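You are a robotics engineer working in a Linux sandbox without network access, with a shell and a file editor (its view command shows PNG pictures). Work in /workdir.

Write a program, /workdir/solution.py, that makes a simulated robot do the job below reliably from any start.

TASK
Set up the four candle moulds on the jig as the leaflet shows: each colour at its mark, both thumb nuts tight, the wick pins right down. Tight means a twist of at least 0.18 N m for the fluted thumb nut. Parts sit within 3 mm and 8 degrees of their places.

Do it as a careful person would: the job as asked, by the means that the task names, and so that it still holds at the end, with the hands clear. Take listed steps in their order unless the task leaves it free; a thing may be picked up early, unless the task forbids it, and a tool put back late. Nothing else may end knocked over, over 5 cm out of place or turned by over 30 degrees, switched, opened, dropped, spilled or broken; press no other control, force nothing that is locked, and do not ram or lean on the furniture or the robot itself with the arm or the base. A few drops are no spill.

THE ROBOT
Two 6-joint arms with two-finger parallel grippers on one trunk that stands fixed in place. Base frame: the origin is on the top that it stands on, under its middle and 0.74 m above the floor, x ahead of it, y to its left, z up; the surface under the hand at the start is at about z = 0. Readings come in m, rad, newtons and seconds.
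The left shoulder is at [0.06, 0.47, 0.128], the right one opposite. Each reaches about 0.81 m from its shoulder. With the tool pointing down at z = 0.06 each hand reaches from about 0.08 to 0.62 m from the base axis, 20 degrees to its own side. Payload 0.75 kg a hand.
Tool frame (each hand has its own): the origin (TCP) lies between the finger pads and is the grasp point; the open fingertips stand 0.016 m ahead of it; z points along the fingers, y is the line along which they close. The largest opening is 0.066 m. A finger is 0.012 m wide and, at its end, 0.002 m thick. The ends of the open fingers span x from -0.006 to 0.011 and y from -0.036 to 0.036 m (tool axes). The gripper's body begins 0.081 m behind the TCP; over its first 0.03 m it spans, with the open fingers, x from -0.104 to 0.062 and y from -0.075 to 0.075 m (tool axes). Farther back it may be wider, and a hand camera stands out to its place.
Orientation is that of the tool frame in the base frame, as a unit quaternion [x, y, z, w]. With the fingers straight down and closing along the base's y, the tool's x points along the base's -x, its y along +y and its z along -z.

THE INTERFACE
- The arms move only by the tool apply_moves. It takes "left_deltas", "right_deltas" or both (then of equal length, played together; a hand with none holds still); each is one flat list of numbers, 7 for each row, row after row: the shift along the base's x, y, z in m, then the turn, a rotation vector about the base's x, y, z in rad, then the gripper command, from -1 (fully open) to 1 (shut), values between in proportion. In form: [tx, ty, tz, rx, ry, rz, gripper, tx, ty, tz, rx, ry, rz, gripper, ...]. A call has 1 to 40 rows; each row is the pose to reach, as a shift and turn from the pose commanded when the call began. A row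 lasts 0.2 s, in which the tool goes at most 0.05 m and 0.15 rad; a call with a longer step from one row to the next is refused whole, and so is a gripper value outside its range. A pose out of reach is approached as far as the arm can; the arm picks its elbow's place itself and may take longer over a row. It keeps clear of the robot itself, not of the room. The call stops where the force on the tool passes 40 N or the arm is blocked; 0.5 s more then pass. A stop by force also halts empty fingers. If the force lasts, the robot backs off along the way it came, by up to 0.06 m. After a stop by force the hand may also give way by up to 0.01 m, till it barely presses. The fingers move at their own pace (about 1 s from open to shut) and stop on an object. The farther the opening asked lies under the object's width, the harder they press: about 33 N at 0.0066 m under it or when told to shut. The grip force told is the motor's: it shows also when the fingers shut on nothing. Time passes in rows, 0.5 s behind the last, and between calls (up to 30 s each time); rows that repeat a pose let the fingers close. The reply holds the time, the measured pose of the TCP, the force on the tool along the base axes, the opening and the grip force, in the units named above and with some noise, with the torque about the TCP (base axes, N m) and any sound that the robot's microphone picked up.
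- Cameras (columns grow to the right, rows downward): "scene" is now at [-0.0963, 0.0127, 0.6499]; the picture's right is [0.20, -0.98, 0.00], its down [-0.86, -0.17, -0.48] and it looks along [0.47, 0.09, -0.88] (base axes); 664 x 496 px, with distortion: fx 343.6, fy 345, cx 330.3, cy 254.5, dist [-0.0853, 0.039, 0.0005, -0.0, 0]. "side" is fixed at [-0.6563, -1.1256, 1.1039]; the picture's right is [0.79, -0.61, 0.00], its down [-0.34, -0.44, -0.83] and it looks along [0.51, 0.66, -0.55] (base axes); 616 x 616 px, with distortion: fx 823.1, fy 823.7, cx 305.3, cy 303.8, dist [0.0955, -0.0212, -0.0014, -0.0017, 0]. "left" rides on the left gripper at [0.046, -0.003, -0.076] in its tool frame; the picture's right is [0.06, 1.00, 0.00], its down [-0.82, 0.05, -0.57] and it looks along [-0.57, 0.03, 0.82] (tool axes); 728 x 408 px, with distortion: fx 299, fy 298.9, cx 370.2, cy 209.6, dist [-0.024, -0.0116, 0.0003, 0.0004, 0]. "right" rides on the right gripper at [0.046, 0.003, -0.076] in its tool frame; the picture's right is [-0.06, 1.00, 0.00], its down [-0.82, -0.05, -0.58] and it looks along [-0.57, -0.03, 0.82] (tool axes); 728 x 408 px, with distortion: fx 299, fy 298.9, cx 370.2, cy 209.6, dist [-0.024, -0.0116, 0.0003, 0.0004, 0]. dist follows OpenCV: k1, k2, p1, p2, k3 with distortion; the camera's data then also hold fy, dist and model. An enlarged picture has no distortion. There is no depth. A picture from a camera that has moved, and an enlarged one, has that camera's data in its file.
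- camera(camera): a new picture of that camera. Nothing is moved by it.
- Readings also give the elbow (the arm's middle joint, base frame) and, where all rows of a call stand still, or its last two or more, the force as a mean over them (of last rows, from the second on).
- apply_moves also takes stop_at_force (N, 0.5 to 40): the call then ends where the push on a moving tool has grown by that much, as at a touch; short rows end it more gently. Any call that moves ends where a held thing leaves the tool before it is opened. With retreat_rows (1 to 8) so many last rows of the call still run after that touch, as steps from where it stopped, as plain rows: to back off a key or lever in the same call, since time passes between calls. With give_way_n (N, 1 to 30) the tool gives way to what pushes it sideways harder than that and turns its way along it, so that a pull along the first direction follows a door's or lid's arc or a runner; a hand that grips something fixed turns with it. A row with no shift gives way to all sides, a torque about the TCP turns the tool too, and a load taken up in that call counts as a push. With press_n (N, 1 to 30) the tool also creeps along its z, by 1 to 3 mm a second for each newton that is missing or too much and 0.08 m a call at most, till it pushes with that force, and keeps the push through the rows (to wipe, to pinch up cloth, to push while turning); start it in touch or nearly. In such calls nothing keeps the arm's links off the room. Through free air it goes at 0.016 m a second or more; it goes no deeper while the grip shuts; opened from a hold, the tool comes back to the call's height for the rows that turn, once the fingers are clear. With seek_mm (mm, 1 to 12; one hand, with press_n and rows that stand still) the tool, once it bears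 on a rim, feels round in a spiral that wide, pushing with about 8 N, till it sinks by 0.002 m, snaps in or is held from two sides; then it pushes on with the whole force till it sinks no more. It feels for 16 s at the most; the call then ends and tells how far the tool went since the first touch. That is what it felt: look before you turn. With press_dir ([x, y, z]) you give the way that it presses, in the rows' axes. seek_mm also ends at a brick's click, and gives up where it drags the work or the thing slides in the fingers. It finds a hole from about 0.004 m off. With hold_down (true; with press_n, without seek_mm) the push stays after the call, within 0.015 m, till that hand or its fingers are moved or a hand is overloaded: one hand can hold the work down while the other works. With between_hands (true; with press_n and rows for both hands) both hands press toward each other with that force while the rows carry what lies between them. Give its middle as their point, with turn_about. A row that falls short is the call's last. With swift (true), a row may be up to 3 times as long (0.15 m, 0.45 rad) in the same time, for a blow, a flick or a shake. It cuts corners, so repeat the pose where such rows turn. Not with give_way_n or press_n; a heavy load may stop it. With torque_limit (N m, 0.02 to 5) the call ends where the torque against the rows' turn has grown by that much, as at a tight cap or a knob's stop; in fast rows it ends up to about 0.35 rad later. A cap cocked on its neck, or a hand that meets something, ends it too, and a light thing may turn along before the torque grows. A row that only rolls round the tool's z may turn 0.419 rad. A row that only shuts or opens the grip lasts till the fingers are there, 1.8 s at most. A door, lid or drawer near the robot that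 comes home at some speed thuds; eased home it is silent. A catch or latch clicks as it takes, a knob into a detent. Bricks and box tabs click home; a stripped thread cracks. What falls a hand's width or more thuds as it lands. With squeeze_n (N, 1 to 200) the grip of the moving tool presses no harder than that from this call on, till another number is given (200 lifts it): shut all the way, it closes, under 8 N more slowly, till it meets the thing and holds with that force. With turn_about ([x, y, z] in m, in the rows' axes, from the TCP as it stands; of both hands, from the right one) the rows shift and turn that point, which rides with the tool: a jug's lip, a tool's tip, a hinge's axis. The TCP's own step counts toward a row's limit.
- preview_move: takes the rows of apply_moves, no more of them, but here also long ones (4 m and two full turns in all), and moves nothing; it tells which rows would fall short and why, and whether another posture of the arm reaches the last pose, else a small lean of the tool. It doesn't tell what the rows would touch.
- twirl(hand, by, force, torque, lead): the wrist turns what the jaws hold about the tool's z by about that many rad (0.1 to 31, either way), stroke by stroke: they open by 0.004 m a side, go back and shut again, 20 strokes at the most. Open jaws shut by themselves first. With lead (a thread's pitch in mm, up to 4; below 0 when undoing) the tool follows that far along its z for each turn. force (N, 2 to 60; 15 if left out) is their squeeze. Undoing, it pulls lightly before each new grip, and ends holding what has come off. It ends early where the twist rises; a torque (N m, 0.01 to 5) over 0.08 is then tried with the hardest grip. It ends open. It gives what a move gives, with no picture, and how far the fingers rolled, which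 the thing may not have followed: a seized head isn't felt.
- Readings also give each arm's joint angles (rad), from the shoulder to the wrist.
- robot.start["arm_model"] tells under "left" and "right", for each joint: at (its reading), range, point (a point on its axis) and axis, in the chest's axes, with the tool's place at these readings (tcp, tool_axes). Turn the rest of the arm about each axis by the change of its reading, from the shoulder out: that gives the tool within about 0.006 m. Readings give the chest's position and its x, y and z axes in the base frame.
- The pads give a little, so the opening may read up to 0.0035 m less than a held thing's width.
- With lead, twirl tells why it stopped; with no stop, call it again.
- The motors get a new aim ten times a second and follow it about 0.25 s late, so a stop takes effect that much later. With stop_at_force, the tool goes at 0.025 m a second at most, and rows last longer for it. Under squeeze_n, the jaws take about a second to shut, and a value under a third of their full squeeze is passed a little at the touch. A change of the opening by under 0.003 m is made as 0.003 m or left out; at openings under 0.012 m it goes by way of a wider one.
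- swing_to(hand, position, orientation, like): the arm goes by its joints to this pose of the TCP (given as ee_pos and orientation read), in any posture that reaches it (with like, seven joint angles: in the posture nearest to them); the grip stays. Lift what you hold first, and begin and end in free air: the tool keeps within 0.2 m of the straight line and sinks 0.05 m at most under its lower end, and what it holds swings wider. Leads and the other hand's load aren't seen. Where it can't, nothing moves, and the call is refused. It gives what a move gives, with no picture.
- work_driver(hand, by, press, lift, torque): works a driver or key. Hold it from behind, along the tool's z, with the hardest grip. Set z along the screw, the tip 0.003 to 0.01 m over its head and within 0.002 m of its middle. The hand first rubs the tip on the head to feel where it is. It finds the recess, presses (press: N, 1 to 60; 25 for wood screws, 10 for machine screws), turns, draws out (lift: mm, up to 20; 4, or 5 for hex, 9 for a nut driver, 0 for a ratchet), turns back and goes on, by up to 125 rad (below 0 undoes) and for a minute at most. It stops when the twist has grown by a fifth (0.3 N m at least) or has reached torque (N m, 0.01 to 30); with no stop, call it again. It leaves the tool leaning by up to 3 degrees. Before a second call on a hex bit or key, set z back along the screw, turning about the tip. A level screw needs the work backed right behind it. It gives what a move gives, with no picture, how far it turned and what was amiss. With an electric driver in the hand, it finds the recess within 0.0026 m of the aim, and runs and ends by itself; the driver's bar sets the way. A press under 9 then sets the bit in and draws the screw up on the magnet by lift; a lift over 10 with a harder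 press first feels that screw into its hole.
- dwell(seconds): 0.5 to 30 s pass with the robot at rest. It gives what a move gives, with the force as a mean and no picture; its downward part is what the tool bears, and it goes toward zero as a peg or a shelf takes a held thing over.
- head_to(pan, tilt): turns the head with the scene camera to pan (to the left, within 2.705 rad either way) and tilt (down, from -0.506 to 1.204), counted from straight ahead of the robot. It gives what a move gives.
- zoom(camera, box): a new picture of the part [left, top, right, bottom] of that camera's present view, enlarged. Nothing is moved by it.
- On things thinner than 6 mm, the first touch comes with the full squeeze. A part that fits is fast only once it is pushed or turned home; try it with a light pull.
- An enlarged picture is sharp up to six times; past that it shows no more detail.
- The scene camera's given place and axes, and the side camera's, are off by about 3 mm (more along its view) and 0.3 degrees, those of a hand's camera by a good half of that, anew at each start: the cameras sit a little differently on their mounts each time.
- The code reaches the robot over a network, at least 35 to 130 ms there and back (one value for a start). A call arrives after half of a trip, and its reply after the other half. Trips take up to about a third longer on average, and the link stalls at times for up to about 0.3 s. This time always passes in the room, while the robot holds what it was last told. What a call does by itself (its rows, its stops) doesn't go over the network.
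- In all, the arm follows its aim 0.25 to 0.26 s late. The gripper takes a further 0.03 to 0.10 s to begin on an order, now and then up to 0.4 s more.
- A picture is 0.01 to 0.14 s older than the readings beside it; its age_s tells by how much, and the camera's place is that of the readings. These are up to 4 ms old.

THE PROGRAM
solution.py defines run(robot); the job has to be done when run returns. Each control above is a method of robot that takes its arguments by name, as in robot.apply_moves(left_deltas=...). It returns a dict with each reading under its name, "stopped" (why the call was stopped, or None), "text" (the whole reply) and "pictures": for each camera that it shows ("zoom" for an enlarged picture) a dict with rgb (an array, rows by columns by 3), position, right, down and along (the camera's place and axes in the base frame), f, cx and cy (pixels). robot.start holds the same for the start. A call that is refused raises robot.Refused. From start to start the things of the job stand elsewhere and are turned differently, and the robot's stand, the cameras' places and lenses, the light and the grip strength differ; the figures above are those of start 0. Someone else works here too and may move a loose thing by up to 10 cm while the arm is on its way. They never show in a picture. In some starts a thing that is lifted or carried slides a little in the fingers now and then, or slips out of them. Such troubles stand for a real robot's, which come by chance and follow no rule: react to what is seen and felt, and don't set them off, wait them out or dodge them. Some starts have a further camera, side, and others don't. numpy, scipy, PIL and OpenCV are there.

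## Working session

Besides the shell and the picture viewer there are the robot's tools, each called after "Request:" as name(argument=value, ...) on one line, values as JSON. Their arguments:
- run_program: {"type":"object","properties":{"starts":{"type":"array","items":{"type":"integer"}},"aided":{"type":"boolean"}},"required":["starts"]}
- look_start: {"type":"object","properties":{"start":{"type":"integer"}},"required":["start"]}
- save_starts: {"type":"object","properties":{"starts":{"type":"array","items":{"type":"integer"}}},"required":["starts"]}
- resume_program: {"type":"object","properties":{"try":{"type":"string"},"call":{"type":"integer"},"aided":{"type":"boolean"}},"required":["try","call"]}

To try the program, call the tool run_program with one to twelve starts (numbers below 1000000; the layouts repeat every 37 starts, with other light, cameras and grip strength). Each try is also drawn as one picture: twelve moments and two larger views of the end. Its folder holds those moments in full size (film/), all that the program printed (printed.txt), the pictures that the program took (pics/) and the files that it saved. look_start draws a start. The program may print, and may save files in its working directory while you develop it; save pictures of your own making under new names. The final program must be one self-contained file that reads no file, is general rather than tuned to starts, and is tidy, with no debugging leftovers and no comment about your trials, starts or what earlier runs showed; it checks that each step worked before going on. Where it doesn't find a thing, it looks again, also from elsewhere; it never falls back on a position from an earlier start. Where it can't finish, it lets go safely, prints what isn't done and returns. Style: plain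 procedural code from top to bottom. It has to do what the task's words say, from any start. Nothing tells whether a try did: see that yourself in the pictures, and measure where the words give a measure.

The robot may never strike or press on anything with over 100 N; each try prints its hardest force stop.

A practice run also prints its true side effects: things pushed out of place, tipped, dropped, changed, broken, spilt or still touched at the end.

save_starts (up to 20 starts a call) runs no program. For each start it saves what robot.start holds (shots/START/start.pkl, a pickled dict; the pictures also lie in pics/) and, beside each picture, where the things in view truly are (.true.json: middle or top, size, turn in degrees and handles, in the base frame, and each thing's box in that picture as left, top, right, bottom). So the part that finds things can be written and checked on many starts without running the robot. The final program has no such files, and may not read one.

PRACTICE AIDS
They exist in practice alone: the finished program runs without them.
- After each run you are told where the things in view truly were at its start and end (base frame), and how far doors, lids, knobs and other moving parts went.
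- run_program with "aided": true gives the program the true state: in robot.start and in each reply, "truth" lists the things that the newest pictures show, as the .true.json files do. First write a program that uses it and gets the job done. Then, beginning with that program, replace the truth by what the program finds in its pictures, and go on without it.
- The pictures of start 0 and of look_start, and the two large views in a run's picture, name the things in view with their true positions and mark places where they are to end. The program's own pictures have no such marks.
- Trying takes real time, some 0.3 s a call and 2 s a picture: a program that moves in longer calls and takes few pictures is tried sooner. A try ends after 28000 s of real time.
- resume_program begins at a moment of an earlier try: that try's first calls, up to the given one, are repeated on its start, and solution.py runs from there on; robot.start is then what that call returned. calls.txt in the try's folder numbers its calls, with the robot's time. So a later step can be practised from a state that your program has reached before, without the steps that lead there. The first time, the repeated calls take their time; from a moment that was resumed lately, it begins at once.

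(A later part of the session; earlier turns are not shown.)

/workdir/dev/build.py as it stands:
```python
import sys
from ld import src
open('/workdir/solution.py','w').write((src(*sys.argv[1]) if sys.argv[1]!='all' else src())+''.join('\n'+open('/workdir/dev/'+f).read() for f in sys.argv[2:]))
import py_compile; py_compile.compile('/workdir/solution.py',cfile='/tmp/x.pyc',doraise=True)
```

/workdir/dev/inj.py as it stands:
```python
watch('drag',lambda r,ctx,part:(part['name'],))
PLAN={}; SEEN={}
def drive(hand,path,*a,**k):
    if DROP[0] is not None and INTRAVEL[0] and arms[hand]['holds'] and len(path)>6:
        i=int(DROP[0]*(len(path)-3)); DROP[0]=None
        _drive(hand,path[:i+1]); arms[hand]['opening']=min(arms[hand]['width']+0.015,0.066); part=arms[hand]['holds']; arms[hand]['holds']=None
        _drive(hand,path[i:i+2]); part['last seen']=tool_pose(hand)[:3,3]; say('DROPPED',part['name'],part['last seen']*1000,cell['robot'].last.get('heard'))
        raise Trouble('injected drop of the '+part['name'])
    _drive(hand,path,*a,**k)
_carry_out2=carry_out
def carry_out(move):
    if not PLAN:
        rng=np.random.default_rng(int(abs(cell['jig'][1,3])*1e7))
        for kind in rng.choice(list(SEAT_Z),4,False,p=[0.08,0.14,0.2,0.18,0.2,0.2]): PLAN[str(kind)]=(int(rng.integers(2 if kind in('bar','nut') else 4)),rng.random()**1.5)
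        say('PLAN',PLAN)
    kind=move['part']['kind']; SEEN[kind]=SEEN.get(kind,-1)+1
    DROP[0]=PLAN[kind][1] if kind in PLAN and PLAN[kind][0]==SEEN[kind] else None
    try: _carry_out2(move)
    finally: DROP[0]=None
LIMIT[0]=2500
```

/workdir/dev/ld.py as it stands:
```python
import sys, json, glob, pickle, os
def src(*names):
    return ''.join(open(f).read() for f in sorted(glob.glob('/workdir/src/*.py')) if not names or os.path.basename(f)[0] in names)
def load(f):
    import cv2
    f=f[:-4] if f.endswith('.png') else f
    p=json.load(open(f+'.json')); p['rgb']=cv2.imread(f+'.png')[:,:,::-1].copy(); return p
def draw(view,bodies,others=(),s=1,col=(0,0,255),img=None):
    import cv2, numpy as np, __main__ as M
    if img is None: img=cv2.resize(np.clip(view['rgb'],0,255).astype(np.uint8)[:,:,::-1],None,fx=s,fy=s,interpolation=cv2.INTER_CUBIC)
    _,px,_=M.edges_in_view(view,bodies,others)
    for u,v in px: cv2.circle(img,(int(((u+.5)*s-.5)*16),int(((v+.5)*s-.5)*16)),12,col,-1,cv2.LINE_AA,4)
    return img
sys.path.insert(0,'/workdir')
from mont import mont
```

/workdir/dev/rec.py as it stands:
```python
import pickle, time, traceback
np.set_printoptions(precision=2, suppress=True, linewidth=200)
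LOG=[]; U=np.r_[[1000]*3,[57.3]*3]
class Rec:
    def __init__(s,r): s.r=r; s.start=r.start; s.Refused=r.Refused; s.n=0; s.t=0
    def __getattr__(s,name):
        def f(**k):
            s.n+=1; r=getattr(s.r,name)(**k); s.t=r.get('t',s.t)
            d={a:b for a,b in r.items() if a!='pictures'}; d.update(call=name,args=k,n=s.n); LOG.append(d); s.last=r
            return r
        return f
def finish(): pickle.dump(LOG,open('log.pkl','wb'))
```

```bash
cd /workdir/dev; rm -rf src_028; cp -r ../src src_028; rm -rf ../runs/02[5-7]_*/pics; df -h /workdir | tail -1; python3 build.py all rec.py dbg.py inj.py; python3 -c "import ast;ast.parse(open('/workdir/solution.py').read())"
```

```text
/dev/vda        252G  2.9G   79G   4% /
```

Request:
run_program(starts=[150,152,153,154,155,156,157,159,160,163,166,167])

```text
start 150: the program ran to its end; ended at 1606 s after 1130 calls; force stops 0; side effects: none; picture: runs/028_start150/film.png
truly, at the start (base frame, m): round mould seal middle [0.361, -0.532, 0.004], turned -24.0 degrees; round mould tube middle [0.609, 0.191, 0.035], turned -161.0 degrees; round centring cap middle [0.407, 0.041, 0.012], turned -162.0 degrees; wick pin middle [0.426, -0.351, 0.058], turned -90.0 degrees; square mould seal middle [0.028, -0.26, 0.004], turned -39.0 degrees; square mould tube middle [0.453, 0.335, 0.035], turned -19.0 degrees; square centring cap middle [0.172, 0.065, 0.012], turned -135.0 degrees; wick pin middle [0.426, -0.391, 0.058], turned -90.0 degrees; hexagonal mould seal middle [0.309, 0.171, 0.004], turned 32.0 degrees; hexagonal mould tube middle [0.492, 0.173, 0.035], turned -125.0 degrees; hexagonal centring cap middle [0.133, -0.177, 0.012], turned 40.0 degrees; wick pin middle [0.426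, -0.431, 0.058], turned -90.0 degrees; octagonal mould seal middle [0.135, -0.07, 0.004], turned -79.0 degrees; octagonal mould tube middle [0.406, 0.15, 0.035], turned -75.0 degrees; octagonal centring cap middle [0.521, -0.304, 0.012], turned -8.0 degrees; wick pin middle [0.426, -0.471, 0.058], turned -90.0 degrees
truly, at the end (base frame, m): round mould seal middle [0.29, 0.027, 0.02], turned 103.0 degrees; round mould tube middle [0.29, 0.027, 0.059], turned 168.0 degrees; round centring cap middle [0.29, 0.028, 0.1], turned -176.0 degrees; wick pin middle [0.29, -0.137, 0.076], turned -29.0 degrees; square mould seal middle [0.29, -0.062, 0.02], turned -90.0 degrees; square mould tube middle [0.29, -0.062, 0.059], turned 90.0 degrees; square centring cap middle [0.29, -0.061, 0.099], turned -90.0 degrees; wick pin middle [0.29, -0.061, 0.076], turned -49.0 degrees; hexagonal mould seal middle [0.29, -0.138, 0.02], turned 30.0 degrees; hexagonal mould tube middle [0.29, -0.138, 0.059], turned 150.0 degrees; hexagonal centring cap middle [0.29, -0.138, 0.1], turned 30.0 degrees; wick pin middle [0.29, 0.028, 0.076], turned -30.0 degrees; octagonal mould seal middle [0.29, -0.228, 0.02], turned -135.0 degrees; octagonal mould tube middle [0.29, -0.228, 0.059], turned -135.0 degrees; octagonal centring cap middle [0.291, -0.228, 0.099], turned -135.0 degrees; wick pin middle [0.29, -0.227, 0.076], turned -92.0 degrees
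72 Trouble: injected drop of the teal seal.
320 Trouble: injected drop of the purple tube.
635 Trouble: injected drop of the nut.
970 Trouble: injected drop of the pin.
1130 All four moulds are set up.
t 1604

start 152: the program ran to its end; ended at 1803 s after 1297 calls; force stops 0; side effects: none; picture: runs/028_start152/film.png
truly, at the start (base frame, m): round mould seal middle [0.512, -0.299, 0.004], turned -147.0 degrees; round mould tube middle [0.27, 0.37, 0.035], turned -81.0 degrees; round centring cap middle [0.163, 0.172, 0.012], turned 67.0 degrees; wick pin middle [0.426, -0.151, 0.058], turned -90.0 degrees; square mould seal middle [0.06, -0.133, 0.004], turned 104.0 degrees; square mould tube middle [0.351, 0.495, 0.035], turned 148.0 degrees; square centring cap middle [0.361, 0.591, 0.012], turned 120.0 degrees; wick pin middle [0.426, -0.191, 0.058], turned -90.0 degrees; hexagonal mould seal middle [0.468, 0.223, 0.004], turned -111.0 degrees; hexagonal mould tube middle [0.145, 0.075, 0.035], turned 131.0 degrees; hexagonal centring cap middle [0.131, -0.076, 0.012], turned -178.0 degrees; wick pin middle [0.426, -0.231, 0.058], turned -90.0 degrees; octagonal mould seal middle [0.495, 0.502, 0.004], turned 146.0 degrees; octagonal mould tube middle [0.376, 0.41, 0.035], turned 98.0 degrees; octagonal centring cap middle [0.226, -0.288, 0.012], turned -34.0 degrees; wick pin middle [0.426, -0.271, 0.058], turned -90.0 degrees
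truly, at the end (base frame, m): round mould seal middle [0.29, 0.228, 0.02], turned -60.0 degrees; round mould tube middle [0.29, 0.228, 0.059], turned -111.0 degrees; round centring cap middle [0.29, 0.227, 0.1], turned 96.0 degrees; wick pin middle [0.291, 0.227, 0.076], turned -14.0 degrees; square mould seal middle [0.29, 0.138, 0.02], turned -90.0 degrees; square mould tube middle [0.29, 0.138, 0.059], turned 90.0 degrees; square centring cap middle [0.291, 0.138, 0.099], turned 0.0 degrees; wick pin middle [0.291, 0.139, 0.076], turned -44.0 degrees; hexagonal mould seal middle [0.291, 0.062, 0.02], turned -90.0 degrees; hexagonal mould tube middle [0.29, 0.062, 0.059], turned 150.0 degrees; hexagonal centring cap middle [0.29, 0.062, 0.1], turned -150.0 degrees; wick pin middle [0.29, -0.027, 0.076], turned -45.0 degrees; octagonal mould seal middle [0.29, -0.029, 0.02], turned 135.0 degrees; octagonal mould tube middle [0.29, -0.028, 0.059], turned 0.0 degrees; octagonal centring cap middle [0.291, -0.028, 0.099], turned -44.0 degrees; wick pin middle [0.29, 0.062, 0.076], turned -29.0 degrees
106 Trouble: injected drop of the purple seal.
498 Trouble: the left arm was stopped: stopped in row 7 (left hand): the held thing left the tool; the commanded p
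499 Trouble: the bar has slipped out of the fingers.
551 Trouble: injected drop of the bar.
851 Trouble: injected drop of the nut.
1054 Trouble: injected drop of the pin.
1297 All four moulds are set up.
t 1801

start 153: the program ran to its end; ended at 2505 s after 1426 calls; force stops 2, the hardest at 43 N; side effects: none; picture: runs/028_start153/film.png
truly, at the start (base frame, m): round mould seal middle [0.107, -0.272, 0.004], turned -61.0 degrees; round mould tube middle [0.129, 0.117, 0.035], turned -169.0 degrees; round centring cap middle [0.368, 0.105, 0.012], turned 128.0 degrees; wick pin middle [0.426, -0.251, 0.058], turned -90.0 degrees; square mould seal middle [0.222, -0.299, 0.004], turned -43.0 degrees; square mould tube middle [0.47, 0.223, 0.035], turned 163.0 degrees; square centring cap middle [0.368, 0.187, 0.012], turned 140.0 degrees; wick pin middle [0.426, -0.291, 0.058], turned -90.0 degrees; hexagonal mould seal middle [0.167, 0.236, 0.004], turned -152.0 degrees; hexagonal mould tube middle [0.455, 0.142, 0.035], turned -47.0 degrees; hexagonal centring cap middle [0.547, -0.437, 0.012], turned 13.0 degrees; wick pin middle [0.426, -0.331, 0.058], turned -90.0 degrees; octagonal mould seal middle [0.153, -0.005, 0.004], turned -172.0 degrees; octagonal mould tube middle [0.498, 0.392, 0.035], turned 72.0 degrees; octagonal centring cap middle [0.495, -0.244, 0.012], turned -155.0 degrees; wick pin middle [0.426, -0.371, 0.058], turned -90.0 degrees
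truly, at the end (base frame, m): round mould seal middle [0.29, 0.128, 0.02], turned -51.0 degrees; round mould tube middle [0.289, 0.128, 0.059], turned -176.0 degrees; round centring cap middle [0.29, 0.128, 0.1], turned 68.0 degrees; wick pin middle [0.29, -0.037, 0.076], turned -15.0 degrees; square mould seal middle [0.289, 0.038, 0.02], turned -90.0 degrees; square mould tube middle [0.29, 0.038, 0.059], turned 180.0 degrees; square centring cap middle [0.29, 0.038, 0.099], turned 0.0 degrees; wick pin middle [0.29, 0.039, 0.076], turned -29.0 degrees; hexagonal mould seal middle [0.291, -0.038, 0.02], turned -150.0 degrees; hexagonal mould tube middle [0.29, -0.038, 0.059], turned -30.0 degrees; hexagonal centring cap middle [0.29, -0.037, 0.1], turned 90.0 degrees; wick pin middle [0.291, 0.128, 0.076], turned -32.0 degrees; octagonal mould seal middle [0.29, -0.128, 0.02], turned 135.0 degrees; octagonal mould tube middle [0.29, -0.128, 0.059], turned 0.0 degrees; octagonal centring cap middle [0.29, -0.128, 0.099], turned -180.0 degrees; wick pin middle [0.692, -0.154, 0.006], turned -51.0 degrees
223 Trouble: injected drop of the pink tube.
351 Trouble: the left arm was stopped: stopped in row 9 (left hand): the force on the tool passed its limit at 43 
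506 Trouble: injected drop of the purple cap.
619 Trouble: injected drop of the bar.
997 Trouble: injected drop of the pin.
1168 Trouble: the right arm was stopped: stopped in row 6 (right hand): the force on the tool passed its limit at 4
1426 TimeoutError('dev limit')
t 2505

start 154: the program ran to its end; ended at 1752 s after 1251 calls; force stops 0; side effects: none; picture: runs/028_start154/film.png
truly, at the start (base frame, m): round mould seal middle [0.075, 0.129, 0.004], turned 0.0 degrees; round mould tube middle [0.236, 0.646, 0.035], turned 8.0 degrees; round centring cap middle [0.439, 0.688, 0.012], turned -94.0 degrees; wick pin middle [0.426, -0.051, 0.058], turned -90.0 degrees; square mould seal middle [0.227, -0.092, 0.004], turned -40.0 degrees; square mould tube middle [0.489, 0.552, 0.035], turned 145.0 degrees; square centring cap middle [0.208, 0.412, 0.012], turned -176.0 degrees; wick pin middle [0.426, -0.091, 0.058], turned -90.0 degrees; hexagonal mould seal middle [0.269, 0.517, 0.004], turned 72.0 degrees; hexagonal mould tube middle [0.487, 0.17, 0.035], turned 68.0 degrees; hexagonal centring cap middle [0.263, -0.209, 0.012], turned 115.0 degrees; wick pin middle [0.426, -0.131, 0.058], turned -90.0 degrees; octagonal mould seal middle [0.104, 0.278, 0.004], turned 48.0 degrees; octagonal mould tube middle [0.403, 0.289, 0.035], turned 173.0 degrees; octagonal centring cap middle [0.559, -0.104, 0.012], turned 134.0 degrees; wick pin middle [0.426, -0.171, 0.058], turned -90.0 degrees
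truly, at the end (base frame, m): round mould seal middle [0.29, 0.328, 0.02], turned -151.0 degrees; round mould tube middle [0.29, 0.328, 0.059], turned -98.0 degrees; round centring cap middle [0.29, 0.327, 0.1], turned -169.0 degrees; wick pin middle [0.29, 0.327, 0.076], turned -104.0 degrees; square mould seal middle [0.29, 0.238, 0.02], turned -180.0 degrees; square mould tube middle [0.29, 0.238, 0.059], turned 0.0 degrees; square centring cap middle [0.29, 0.237, 0.099], turned 90.0 degrees; wick pin middle [0.291, 0.238, 0.076], turned 15.0 degrees; hexagonal mould seal middle [0.291, 0.162, 0.02], turned 150.0 degrees; hexagonal mould tube middle [0.29, 0.162, 0.059], turned 90.0 degrees; hexagonal centring cap middle [0.291, 0.162, 0.1], turned 150.0 degrees; wick pin middle [0.291, 0.162, 0.076], turned 45.0 degrees; octagonal mould seal middle [0.29, 0.072, 0.02], turned 45.0 degrees; octagonal mould tube middle [0.29, 0.072, 0.059], turned -135.0 degrees; octagonal centring cap middle [0.291, 0.072, 0.099], turned 135.0 degrees; wick pin middle [0.291, 0.073, 0.076], turned -47.0 degrees
269 Trouble: injected drop of the purple tube.
438 Trouble: injected drop of the yellow cap.
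763 Trouble: injected drop of the nut.
1162 Trouble: injected drop of the pin.
1251 All four moulds are set up.
t 1750

start 155: the program ran to its end; ended at 1810 s after 1287 calls; force stops 0; side effects: none; picture: runs/028_start155/film.png
truly, at the start (base frame, m): round mould seal middle [0.383, -0.443, 0.004], turned -10.0 degrees; round mould tube middle [0.55, 0.285, 0.035], turned 62.0 degrees; round centring cap middle [0.467, 0.059, 0.012], turned -176.0 degrees; wick pin middle [0.426, -0.251, 0.058], turned -90.0 degrees; square mould seal middle [0.248, -0.385, 0.004], turned 140.0 degrees; square mould tube middle [0.385, 0.353, 0.035], turned -36.0 degrees; square centring cap middle [0.507, 0.367, 0.012], turned -161.0 degrees; wick pin middle [0.426, -0.291, 0.058], turned -90.0 degrees; hexagonal mould seal middle [0.256, 0.412, 0.004], turned 51.0 degrees; hexagonal mould tube middle [0.398, 0.143, 0.035], turned 36.0 degrees; hexagonal centring cap middle [0.202, 0.018, 0.012], turned 42.0 degrees; wick pin middle [0.426, -0.331, 0.058], turned -90.0 degrees; octagonal mould seal middle [0.255, 0.243, 0.004], turned -7.0 degrees; octagonal mould tube middle [0.505, 0.189, 0.035], turned -143.0 degrees; octagonal centring cap middle [0.502, -0.218, 0.012], turned -97.0 degrees; wick pin middle [0.426, -0.371, 0.058], turned -90.0 degrees
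truly, at the end (base frame, m): round mould seal middle [0.29, 0.128, 0.02], turned 111.0 degrees; round mould tube middle [0.29, 0.128, 0.059], turned 47.0 degrees; round centring cap middle [0.291, 0.128, 0.1], turned -179.0 degrees; wick pin middle [0.29, -0.127, 0.076], turned -121.0 degrees; square mould seal middle [0.29, 0.038, 0.02], turned 90.0 degrees; square mould tube middle [0.29, 0.038, 0.059], turned -90.0 degrees; square centring cap middle [0.29, 0.039, 0.099], turned 91.0 degrees; wick pin middle [0.29, -0.037, 0.076], turned -15.0 degrees; hexagonal mould seal middle [0.291, -0.038, 0.02], turned 150.0 degrees; hexagonal mould tube middle [0.29, -0.038, 0.059], turned 30.0 degrees; hexagonal centring cap middle [0.291, -0.038, 0.1], turned 90.0 degrees; wick pin middle [0.29, 0.039, 0.076], turned -30.0 degrees; octagonal mould seal middle [0.29, -0.128, 0.02], turned -91.0 degrees; octagonal mould tube middle [0.29, -0.128, 0.059], turned -46.0 degrees; octagonal centring cap middle [0.29, -0.127, 0.099], turned 134.0 degrees; wick pin middle [0.291, 0.128, 0.076], turned 153.0 degrees
235 Trouble: injected drop of the pink tube.
550 Trouble: injected drop of the bar.
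647 Trouble: injected drop of the nut.
1097 Trouble: injected drop of the pin.
1196 Trouble: the pin cannot be put down as it sits in the fingers.
1287 All four moulds are set up.
t 1809

start 156: the program ran to its end; ended at 1801 s after 1239 calls; force stops 0; side effects: none; picture: runs/028_start156/film.png
truly, at the start (base frame, m): round mould seal middle [0.477, -0.463, 0.004], turned -60.0 degrees; round mould tube middle [0.464, -0.011, 0.035], turned 61.0 degrees; round centring cap middle [0.31, 0.47, 0.012], turned -45.0 degrees; wick pin middle [0.376, -0.301, 0.058], turned -90.0 degrees; square mould seal middle [0.466, -0.313, 0.004], turned 148.0 degrees; square mould tube middle [0.283, 0.279, 0.035], turned -28.0 degrees; square centring cap middle [0.411, 0.088, 0.012], turned -29.0 degrees; wick pin middle [0.376, -0.341, 0.058], turned -90.0 degrees; hexagonal mould seal middle [0.217, 0.375, 0.004], turned -170.0 degrees; hexagonal mould tube middle [0.413, 0.255, 0.035], turned -39.0 degrees; hexagonal centring cap middle [0.048, -0.272, 0.012], turned 177.0 degrees; wick pin middle [0.376, -0.381, 0.058], turned -90.0 degrees; octagonal mould seal middle [0.189, 0.15, 0.004], turned 124.0 degrees; octagonal mould tube middle [0.457, 0.166, 0.035], turned 171.0 degrees; octagonal centring cap middle [0.112, -0.062, 0.012], turned -130.0 degrees; wick pin middle [0.376, -0.421, 0.058], turned -90.0 degrees
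truly, at the end (base frame, m): round mould seal middle [0.24, 0.078, 0.02], turned 114.0 degrees; round mould tube middle [0.24, 0.077, 0.059], turned 91.0 degrees; round centring cap middle [0.24, 0.077, 0.1], turned -120.0 degrees; wick pin middle [0.241, -0.011, 0.076], turned -60.0 degrees; square mould seal middle [0.239, -0.012, 0.02], turned 0.0 degrees; square mould tube middle [0.24, -0.012, 0.059], turned -90.0 degrees; square centring cap middle [0.241, -0.011, 0.099], turned -89.0 degrees; wick pin middle [0.241, -0.087, 0.076], turned -60.0 degrees; hexagonal mould seal middle [0.24, -0.088, 0.02], turned 30.0 degrees; hexagonal mould tube middle [0.24, -0.088, 0.059], turned -90.0 degrees; hexagonal centring cap middle [0.24, -0.088, 0.1], turned 150.0 degrees; wick pin middle [0.24, -0.177, 0.076], turned -15.0 degrees; octagonal mould seal middle [0.24, -0.178, 0.02], turned -180.0 degrees; octagonal mould tube middle [0.24, -0.178, 0.059], turned -135.0 degrees; octagonal centring cap middle [0.24, -0.177, 0.099], turned -180.0 degrees; wick pin middle [0.24, 0.078, 0.076], turned -20.0 degrees
403 Trouble: injected drop of the teal cap.
534 Trouble: injected drop of the bar.
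662 Trouble: injected drop of the nut.
1138 Trouble: injected drop of the pin.
1239 All four moulds are set up.
t 1799

start 157: the program ran to its end; ended at 1489 s after 1102 calls; force stops 0; side effects: none; picture: runs/028_start157/film.png
truly, at the start (base frame, m): round mould seal middle [0.5, -0.255, 0.004], turned -141.0 degrees; round mould tube middle [0.394, 0.039, 0.035], turned -101.0 degrees; round centring cap middle [0.144, -0.087, 0.012], turned 28.0 degrees; wick pin middle [0.426, -0.351, 0.058], turned -90.0 degrees; square mould seal middle [0.235, -0.409, 0.004], turned 16.0 degrees; square mould tube middle [0.379, 0.129, 0.035], turned 156.0 degrees; square centring cap middle [0.392, 0.271, 0.012], turned -57.0 degrees; wick pin middle [0.426, -0.391, 0.058], turned -90.0 degrees; hexagonal mould seal middle [0.184, 0.322, 0.004], turned -142.0 degrees; hexagonal mould tube middle [0.388, -0.043, 0.035], turned 114.0 degrees; hexagonal centring cap middle [0.166, -0.179, 0.012], turned -109.0 degrees; wick pin middle [0.426, -0.431, 0.058], turned -90.0 degrees; octagonal mould seal middle [0.144, 0.202, 0.004], turned 57.0 degrees; octagonal mould tube middle [0.13, 0.028, 0.035], turned -114.0 degrees; octagonal centring cap middle [0.184, -0.26, 0.012], turned 141.0 degrees; wick pin middle [0.426, -0.471, 0.058], turned -90.0 degrees
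truly, at the end (base frame, m): round mould seal middle [0.29, 0.028, 0.02], turned 14.0 degrees; round mould tube middle [0.291, 0.028, 0.059], turned -118.0 degrees; round centring cap middle [0.29, 0.028, 0.099], turned 8.0 degrees; wick pin middle [0.29, -0.062, 0.076], turned -60.0 degrees; square mould seal middle [0.29, -0.063, 0.02], turned 0.0 degrees; square mould tube middle [0.29, -0.062, 0.059], turned 90.0 degrees; square centring cap middle [0.29, -0.062, 0.099], turned 90.0 degrees; wick pin middle [0.29, -0.138, 0.076], turned -60.0 degrees; hexagonal mould seal middle [0.289, -0.138, 0.02], turned -30.0 degrees; hexagonal mould tube middle [0.29, -0.138, 0.059], turned -90.0 degrees; hexagonal centring cap middle [0.29, -0.138, 0.1], turned -90.0 degrees; wick pin middle [0.29, -0.227, 0.076], turned 0.0 degrees; octagonal mould seal middle [0.29, -0.228, 0.02], turned -45.0 degrees; octagonal mould tube middle [0.29, -0.228, 0.059], turned -90.0 degrees; octagonal centring cap middle [0.29, -0.227, 0.099], turned 135.0 degrees; wick pin middle [0.29, 0.028, 0.076], turned -29.0 degrees
245 Trouble: injected drop of the teal tube.
400 Trouble: injected drop of the pink cap.
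558 Trouble: injected drop of the bar.
805 Trouble: injected drop of the nut.
1102 All four moulds are set up.
t 1487

start 159: the program ran to its end; ended at 2507 s after 1501 calls; force stops 0; side effects: none; picture: runs/028_start159/film.png
truly, at the start (base frame, m): round mould seal middle [0.179, -0.228, 0.004], turned 154.0 degrees; round mould tube middle [0.139, 0.089, 0.035], turned -85.0 degrees; round centring cap middle [0.256, 0.358, 0.012], turned -93.0 degrees; wick pin middle [0.426, -0.201, 0.058], turned -90.0 degrees; square mould seal middle [0.535, -0.408, 0.004], turned -146.0 degrees; square mould tube middle [0.122, 0.285, 0.035], turned 96.0 degrees; square centring cap middle [0.454, 0.313, 0.012], turned -103.0 degrees; wick pin middle [0.426, -0.241, 0.058], turned -90.0 degrees; hexagonal mould seal middle [0.445, 0.43, 0.004], turned -84.0 degrees; hexagonal mould tube middle [0.511, 0.162, 0.035], turned -17.0 degrees; hexagonal centring cap middle [0.564, -0.204, 0.012], turned 115.0 degrees; wick pin middle [0.426, -0.281, 0.058], turned -90.0 degrees; octagonal mould seal middle [0.396, 0.24, 0.004], turned 8.0 degrees; octagonal mould tube middle [0.301, 0.285, 0.035], turned -100.0 degrees; octagonal centring cap middle [0.162, -0.047, 0.012], turned -5.0 degrees; wick pin middle [0.426, -0.321, 0.058], turned -90.0 degrees
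truly, at the end (base frame, m): round mould seal middle [0.29, 0.178, 0.02], turned -140.0 degrees; round mould tube middle [0.29, 0.177, 0.059], turned -73.0 degrees; round centring cap middle [0.291, 0.178, 0.099], turned -127.0 degrees; wick pin middle [0.291, 0.178, 0.076], turned -66.0 degrees; square mould seal middle [0.29, 0.088, 0.02], turned -90.0 degrees; square mould tube middle [0.29, 0.087, 0.059], turned 90.0 degrees; square centring cap middle [0.289, 0.087, 0.099], turned 180.0 degrees; wick pin middle [0.426, -0.241, 0.058], turned -90.0 degrees; hexagonal mould seal middle [0.29, 0.011, 0.02], turned -150.0 degrees; hexagonal mould tube middle [0.29, 0.012, 0.059], turned -150.0 degrees; hexagonal centring cap middle [0.29, 0.012, 0.1], turned 150.0 degrees; wick pin middle [0.426, -0.281, 0.058], turned -90.0 degrees; octagonal mould seal middle [0.29, -0.078, 0.02], turned -90.0 degrees; octagonal mould tube middle [0.29, -0.078, 0.059], turned -135.0 degrees; octagonal centring cap middle [0.291, -0.078, 0.099], turned -45.0 degrees; wick pin middle [0.426, -0.321, 0.058], turned -90.0 degrees
313 Trouble: injected drop of the yellow tube.
652 Trouble: injected drop of the bar.
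755 Trouble: no hand gets at a bar.
819 Trouble: no hand gets at a bar.
862 Trouble: no hand gets at a bar.
959 Trouble: injected drop of the nut.
1410 Trouble: injected drop of the pin.
1467 Trouble: the pin is not where it was.
1501 TimeoutError('dev limit')
t 2507

start 160: the program ran to its end; ended at 1641 s after 1165 calls; force stops 0; side effects: none; picture: runs/028_start160/film.png
truly, at the start (base frame, m): round mould seal middle [0.303, -0.402, 0.004], turned 79.0 degrees; round mould tube middle [0.455, 0.118, 0.035], turned 139.0 degrees; round centring cap middle [0.568, 0.323, 0.012], turned 9.0 degrees; wick pin middle [0.426, -0.251, 0.058], turned -90.0 degrees; square mould seal middle [0.155, -0.323, 0.004], turned 45.0 degrees; square mould tube middle [0.345, 0.382, 0.035], turned 107.0 degrees; square centring cap middle [0.366, 0.13, 0.012], turned -1.0 degrees; wick pin middle [0.426, -0.291, 0.058], turned -90.0 degrees; hexagonal mould seal middle [0.127, 0.025, 0.004], turned 20.0 degrees; hexagonal mould tube middle [0.08, 0.261, 0.035], turned -119.0 degrees; hexagonal centring cap middle [0.319, -0.236, 0.012], turned -21.0 degrees; wick pin middle [0.426, -0.331, 0.058], turned -90.0 degrees; octagonal mould seal middle [0.172, 0.218, 0.004], turned -150.0 degrees; octagonal mould tube middle [0.52, 0.016, 0.035], turned 150.0 degrees; octagonal centring cap middle [0.569, -0.355, 0.012], turned 178.0 degrees; wick pin middle [0.426, -0.371, 0.058], turned -90.0 degrees
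truly, at the end (base frame, m): round mould seal middle [0.291, 0.128, 0.02], turned 151.0 degrees; round mould tube middle [0.29, 0.128, 0.059], turned 124.0 degrees; round centring cap middle [0.29, 0.127, 0.1], turned -36.0 degrees; wick pin middle [0.291, -0.037, 0.076], turned -30.0 degrees; square mould seal middle [0.29, 0.038, 0.02], turned 0.0 degrees; square mould tube middle [0.29, 0.038, 0.059], turned 0.0 degrees; square centring cap middle [0.29, 0.038, 0.099], turned 90.0 degrees; wick pin middle [0.29, 0.038, 0.076], turned -29.0 degrees; hexagonal mould seal middle [0.29, -0.038, 0.02], turned 29.0 degrees; hexagonal mould tube middle [0.29, -0.038, 0.059], turned -90.0 degrees; hexagonal centring cap middle [0.291, -0.038, 0.1], turned -30.0 degrees; wick pin middle [0.291, -0.129, 0.076], turned 120.0 degrees; octagonal mould seal middle [0.29, -0.128, 0.02], turned 135.0 degrees; octagonal mould tube middle [0.29, -0.128, 0.059], turned 90.0 degrees; octagonal centring cap middle [0.291, -0.128, 0.099], turned -136.0 degrees; wick pin middle [0.29, 0.127, 0.076], turned -27.0 degrees
366 Trouble: injected drop of the teal cap.
503 Trouble: injected drop of the bar.
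632 Trouble: injected drop of the nut.
1028 Trouble: injected drop of the pin.
1165 All four moulds are set up.
t 1639

start 163: the program ran to its end; ended at 1678 s after 1154 calls; force stops 0; side effects: none; picture: runs/028_start163/film.png
truly, at the start (base frame, m): round mould seal middle [0.543, -0.327, 0.004], turned -102.0 degrees; round mould tube middle [0.518, 0.0, 0.035], turned -53.0 degrees; round centring cap middle [0.166, 0.361, 0.012], turned -27.0 degrees; wick pin middle [0.426, -0.251, 0.058], turned -90.0 degrees; square mould seal middle [0.353, -0.435, 0.004], turned -155.0 degrees; square mould tube middle [0.393, 0.11, 0.035], turned 64.0 degrees; square centring cap middle [0.179, -0.107, 0.012], turned 87.0 degrees; wick pin middle [0.426, -0.291, 0.058], turned -90.0 degrees; hexagonal mould seal middle [0.502, 0.311, 0.004], turned 153.0 degrees; hexagonal mould tube middle [0.493, 0.133, 0.035], turned 144.0 degrees; hexagonal centring cap middle [0.189, -0.304, 0.012], turned 88.0 degrees; wick pin middle [0.426, -0.331, 0.058], turned -90.0 degrees; octagonal mould seal middle [0.411, 0.464, 0.004], turned 120.0 degrees; octagonal mould tube middle [0.444, 0.229, 0.035], turned -109.0 degrees; octagonal centring cap middle [0.612, -0.252, 0.012], turned -89.0 degrees; wick pin middle [0.426, -0.371, 0.058], turned -90.0 degrees
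truly, at the end (base frame, m): round mould seal middle [0.29, 0.128, 0.02], turned -11.0 degrees; round mould tube middle [0.29, 0.127, 0.059], turned -68.0 degrees; round centring cap middle [0.291, 0.127, 0.1], turned -23.0 degrees; wick pin middle [0.29, -0.037, 0.076], turned -61.0 degrees; square mould seal middle [0.29, 0.038, 0.02], turned -90.0 degrees; square mould tube middle [0.29, 0.038, 0.059], turned 90.0 degrees; square centring cap middle [0.291, 0.038, 0.099], turned 90.0 degrees; wick pin middle [0.291, -0.127, 0.076], turned -30.0 degrees; hexagonal mould seal middle [0.29, -0.039, 0.02], turned 31.0 degrees; hexagonal mould tube middle [0.29, -0.038, 0.059], turned 150.0 degrees; hexagonal centring cap middle [0.29, -0.038, 0.1], turned 90.0 degrees; wick pin middle [0.291, 0.039, 0.076], turned -31.0 degrees; octagonal mould seal middle [0.29, -0.128, 0.02], turned 0.0 degrees; octagonal mould tube middle [0.29, -0.128, 0.059], turned -180.0 degrees; octagonal centring cap middle [0.29, -0.128, 0.099], turned -90.0 degrees; wick pin middle [0.291, 0.127, 0.076], turned -29.0 degrees
90 Trouble: injected drop of the yellow seal.
277 Trouble: injected drop of the teal tube.
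460 Trouble: injected drop of the pink cap.
818 Trouble: injected drop of the nut.
1154 All four moulds are set up.
t 1675

start 166: the program ran to its end; ended at 1855 s after 1255 calls; force stops 0; side effects: none; picture: runs/028_start166/film.png
truly, at the start (base frame, m): round mould seal middle [0.375, -0.177, 0.004], turned -122.0 degrees; round mould tube middle [0.452, 0.024, 0.035], turned -79.0 degrees; round centring cap middle [0.041, 0.255, 0.012], turned -172.0 degrees; wick pin middle [0.376, -0.251, 0.058], turned -90.0 degrees; square mould seal middle [0.551, -0.321, 0.004], turned 157.0 degrees; square mould tube middle [0.409, 0.142, 0.035], turned -105.0 degrees; square centring cap middle [0.126, 0.077, 0.012], turned -4.0 degrees; wick pin middle [0.376, -0.291, 0.058], turned -90.0 degrees; hexagonal mould seal middle [0.278, 0.305, 0.004], turned -61.0 degrees; hexagonal mould tube middle [0.36, 0.368, 0.035], turned 84.0 degrees; hexagonal centring cap middle [0.468, -0.274, 0.012], turned 142.0 degrees; wick pin middle [0.376, -0.331, 0.058], turned -90.0 degrees; octagonal mould seal middle [0.556, 0.293, 0.004], turned -13.0 degrees; octagonal mould tube middle [0.21, 0.43, 0.035], turned 87.0 degrees; octagonal centring cap middle [0.127, -0.08, 0.012], turned -150.0 degrees; wick pin middle [0.376, -0.371, 0.058], turned -90.0 degrees
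truly, at the end (base frame, m): round mould seal middle [0.24, 0.127, 0.02], turned -107.0 degrees; round mould tube middle [0.24, 0.128, 0.059], turned -165.0 degrees; round centring cap middle [0.24, 0.127, 0.1], turned -142.0 degrees; wick pin middle [0.24, -0.128, 0.076], turned -134.0 degrees; square mould seal middle [0.24, 0.038, 0.02], turned -90.0 degrees; square mould tube middle [0.24, 0.038, 0.059], turned 180.0 degrees; square centring cap middle [0.24, 0.038, 0.099], turned -1.0 degrees; wick pin middle [0.241, -0.038, 0.076], turned -30.0 degrees; hexagonal mould seal middle [0.24, -0.038, 0.02], turned -90.0 degrees; hexagonal mould tube middle [0.24, -0.039, 0.059], turned 30.0 degrees; hexagonal centring cap middle [0.24, -0.038, 0.099], turned -150.0 degrees; wick pin middle [0.24, 0.039, 0.076], turned -45.0 degrees; octagonal mould seal middle [0.24, -0.128, 0.02], turned 135.0 degrees; octagonal mould tube middle [0.239, -0.128, 0.059], turned 135.0 degrees; octagonal centring cap middle [0.24, -0.128, 0.1], turned -180.0 degrees; wick pin middle [0.24, 0.128, 0.076], turned -45.0 degrees
260 Trouble: injected drop of the pink tube.
557 Trouble: injected drop of the bar.
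787 Trouble: injected drop of the nut.
1065 Trouble: injected drop of the pin.
1255 All four moulds are set up.
t 1853

start 167: the program ran to its end; ended at 1831 s after 1238 calls; force stops 0; side effects: none; picture: runs/028_start167/film.png
truly, at the start (base frame, m): round mould seal middle [0.256, -0.387, 0.004], turned 135.0 degrees; round mould tube middle [0.246, 0.244, 0.035], turned -165.0 degrees; round centring cap middle [0.41, 0.306, 0.012], turned 113.0 degrees; wick pin middle [0.426, -0.251, 0.058], turned -90.0 degrees; square mould seal middle [0.173, -0.034, 0.004], turned 124.0 degrees; square mould tube middle [0.381, 0.406, 0.035], turned 10.0 degrees; square centring cap middle [0.572, 0.367, 0.012], turned -93.0 degrees; wick pin middle [0.426, -0.291, 0.058], turned -90.0 degrees; hexagonal mould seal middle [0.481, 0.174, 0.004], turned 130.0 degrees; hexagonal mould tube middle [0.329, 0.309, 0.035], turned 34.0 degrees; hexagonal centring cap middle [0.239, -0.295, 0.012], turned 85.0 degrees; wick pin middle [0.426, -0.331, 0.058], turned -90.0 degrees; octagonal mould seal middle [0.226, 0.397, 0.004], turned -176.0 degrees; octagonal mould tube middle [0.118, 0.04, 0.035], turned 172.0 degrees; octagonal centring cap middle [0.137, -0.202, 0.012], turned -150.0 degrees; wick pin middle [0.426, -0.371, 0.058], turned -90.0 degrees
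truly, at the end (base frame, m): round mould seal middle [0.29, 0.128, 0.02], turned -159.0 degrees; round mould tube middle [0.29, 0.128, 0.059], turned 179.0 degrees; round centring cap middle [0.29, 0.127, 0.1], turned 98.0 degrees; wick pin middle [0.29, -0.038, 0.076], turned -15.0 degrees; square mould seal middle [0.29, 0.037, 0.02], turned -180.0 degrees; square mould tube middle [0.29, 0.038, 0.059], turned -90.0 degrees; square centring cap middle [0.29, 0.038, 0.099], turned -90.0 degrees; wick pin middle [0.29, 0.039, 0.076], turned -35.0 degrees; hexagonal mould seal middle [0.29, -0.038, 0.02], turned 30.0 degrees; hexagonal mould tube middle [0.29, -0.038, 0.059], turned -150.0 degrees; hexagonal centring cap middle [0.29, -0.038, 0.099], turned 90.0 degrees; wick pin middle [0.291, -0.128, 0.076], turned -119.0 degrees; octagonal mould seal middle [0.29, -0.128, 0.02], turned -180.0 degrees; octagonal mould tube middle [0.29, -0.128, 0.059], turned 180.0 degrees; octagonal centring cap middle [0.29, -0.128, 0.1], turned 180.0 degrees; wick pin middle [0.29, 0.127, 0.076], turned 153.0 degrees
293 Trouble: injected drop of the yellow tube.
471 Trouble: injected drop of the teal cap.
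673 Trouble: injected drop of the nut.
1099 Trouble: injected drop of the pin.
1238 All four moulds are set up.
t 1829
```

```bash
cd /workdir; ls; ls dev | head -100; wc -l src/*
```

```text
__pycache__
dev
mont.py
pics
runs
shots
solution.py
src
start0
a1.py
a2.py
all.pkl
build.py
c1.py
c2.py
cam.py
ch21.py
ch22.py
ch23.py
ch24.py
ch25.py
ch26.py
ch27.py
ch28.py
ch29.py
dbg.py
e1.py
e10.py
e11.py
e2.py
e3.py
e4.py
e5.py
e6.py
e7.py
e8.py
e9.py
f1.py
fake.py
g1.py
g2.py
g3.py
g4.py
geo.py
geo2.py
h1.pkl
h1.py
h2.py
inj.py
j1.py
j2.py
j3.py
j4.py
j5.py
jig.pkl
kin.py
ld.py
lg.sh
lint.py
mkstate.py
mos.py
n1.py
n2.py
n3.py
n4.py
n5.py
n6.py
n7.py
n8.py
n9.py
off.py
p1.py
p2.py
p5.py
p6.py
p7.pkl
p7.py
p8.py
p9.py
q1.py
q2.py
q3.py
q4.py
q5.py
q6.py
q7.py
q8.py
q9.py
r1.py
r2.py
r3.py
rec.py
res.py
s1.py
s2.py
src_025
src_028
st.py
sub.py
t1.py
tr.py
tr.sh
v1.py
vol.npz
w1.py
w2.py
w3.py
w4.py
w5.py
    93 src/a_base.py
    84 src/b_model.py
    75 src/c_parts.py
   197 src/d_fit.py
   280 src/e_arm.py
   107 src/f_hand.py
   239 src/g_find.py
   223 src/h_survey.py
   266 src/i_plan.py
   577 src/j_steps.py
   212 src/k_hunt.py
    88 src/l_main.py
  2441 total
```

```bash
cd /workdir/dev; cat lg.sh tr.sh; bash lg.sh 028_start153 320 360 190
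```

```text
#!/bin/bash
# lg.sh run from to [width]
grep -v -e relax -e ' travel ' -e PRINT /workdir/runs/$1/out.txt | sed 's/  */ /g; s/ left / L /; s/ right / R /; s/\[ /[/g; s/take_bearings/bear/; s/check_held/held/; s/set_fingers/fing/' | awk -v a=$2 -v b=$3 '$1>=a && $1<=b' | sed -E 's/(-?[0-9]+\.[0-9])[0-9]/\1/g2' | cut -c1-${4:-150}
#!/bin/bash
# tr.sh run [from to]: moves, hunts and troubles only
./lg.sh $1 ${2:-0} ${3:-9999} ${4:-140} | grep -E '=====|TROUBLE|RESULT|fit_anyhow|NO PLAN|Trace|Error' | grep -v injected
320 493 fing L 54.80 w 54.7 N 0.1 moved [-0.7 0.5 0.0 0.1 0.2 0.0]
322 494 bear L 0.79 [-0.3 -0.2 0.9 -0.1 -0.0 0.1 ]
322 494 measure L yellow tube 0.90/1 arm [0.0 -0. -0. 0. -0. -0. ] part [290.1 -40.1 23.7] -150.0 0.1
322 494 sits True
322 494 ===== purple tube -> purple tube L 6.88 tilt 32.0 cant 0.0 head -18.2 55.6 at [498.7 390.1 0. ] to [290.2 -130.1 24. ]
325 502 measure L purple tube 0.92/1 arm [1.0 0.3 -0.8 0.1 -0.1 0. ] part [497.7 388.6 -0.2] -108.7 0.0
326 503 glide L moved [14.49 -6.9 -30.3] off [-1.3 0.6 -1.0 0.0 0.3 -0.0] F [-9.6, 1.5, 1.5] w 54.7
327 503 measure L purple tube 0.87/1 arm [0.0 -0.0 0.4 0.0 -0.0 -0. ] part [497.2 388.5 -0.1] -108.6 0.0
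328 505 glide L moved [20.6 -7.72 -35.0] off [-0.9 -0.0 -0.7 0.2 0.3 0.0] F [-10.4, 2.1, 1.8] w 54.7
330 507 fing L 0.00 w 42.9 N 17.0 moved [0.1 0. -0.0 0.0 -0.0 0.1]
332 508 held L 0.84/1 change [-0.0 0. 0.0 0.4 0.0 0.4 ] foot [29.6 0. 51.3] axis [-30.0 0.1 -48.7]
335 516 held L 0.82/1 change [-0.0 0.0 0.4 -0.0 0.4 -0.0] foot [29.6 0.0 51.8] axis [-30.4 0.1 -48.5]
335 516 bear L 0.00 [-0.2 -0.1 0.1 -0.0 0.0 -0.0]
335 516 look_ahead purple tube held off [0.71 -3.7 137.6 -2.9 -1.2 -0.1]
336 518 bring_over 3.90 tool [290.0 -128.5 83.2] tilt 31.6 head -89.5 q [-1.1 0.7 0.9 -0.2 0.9 0.5]
337 518 held L 0.75/1 change [0.1 0.0 0.0 -0.0 0.2 -0.0] foot [29.7 0.1 51.8] axis [-30.6 0.0 -48.4]
337 518 bear L 0.83 [-1.1 0.6 -0.1 0.2 0.0 -0.0]
337 518 look_ahead purple tube held off [-0.22 1.2 27.2 0.3 -0.0 -0.0]
338 520 glide L moved [0.11 -1.0 -10.1] off [-0.1 -0.1 -1.9 0.3 -0.0 -0.1] F [1.2, -2.9, 5.0] w 42.9
339 520 held L 0.82/1 change [0.0 0.0 -0.0 -0.0 0.0 0.0] foot [29.8 0.1 51.7] axis [-30.6 0.0 -48.3]
339 520 bear L 0.79 [-0.2 0.1 -0.0 -0.0 0.0 -0.1 ]
339 520 look_ahead purple tube held off [-0.45 0.3 17.0 0.2 0. -0.2]
340 520 glide L moved [-0. -0.4 -2.66] off [-0.4 -0.2 0.9 -0.0 -0.0 -0.1] F [4.8, -11.2, 2.3] w 42.9
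341 522 glide L moved [0.08 0.3 -13.7] off [-0.3 0.0 -0.3 0.1 0.0 0.0] F [1.3, -4.4, 4.0] w 42.9
341 522 enter True
342 523 glide L moved [0.11 -1.5 -0.6] off [-0.2 -1.5 6.0 -0.5 0.1 0.1] F [3.2, -5.6, 12.7] w 42.9
343 523 held L 0.82/1 change [1.2 0.0 -1.4 -0.0 1.7 -0.0] foot [31.0 0.1 50.3] axis [-32.1 0.0 -47.4]
343 523 bear L 0.92 [0.2 0.2 0.0 -0.0 -0.0 -0.0]
343 523 look_ahead purple tube held off [-0.13 -0.0 0.6 1.2 0.1 0.1]
343 523 push_home True
345 525 fing L 55.90 w 55.8 N 0.1 moved [-0.2 0.0 0.1 0.0 0.0 -0.0]
347 526 bear L 0.78 [0.1 0.5 -0.2 -0.2 0.0 0.0]
347 526 measure L purple tube 0.83/1 arm [0.0 0. 0.0 -0. -0. 0. ] part [289.8 -130.0 23.4] -179.8 0.3
347 526 sits True
347 526 ===== pink tube -> pink tube L 12.81 tilt 57.2 cant 0.0 head -165.6 56.5 at [35.9 91.3 22.6] to [290.3 125.8 24. ]
350 534 measure L pink tube 0.66/1 arm [1.4 -1.5 -0.6 0.1 -0.3 0.1] part [34.0 91.4 23.5] 104.2 90.7
351 536 glide raised Trouble('the L arm was stopped: stopped in row 9 (left hand): the force on the tool passed its limit at 43 N (the readings are from after the stop); the commanded pose i
351 536 TROUBLE Trouble('the L arm was stopped: stopped in row 9 (left hand): the force on the tool passed its limit at 43 N (the readings are from after the stop); the commanded pose is now
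353 539 regain_command L True [0.1 0.1 0.07 0.0 -0.0 -0.0]
```

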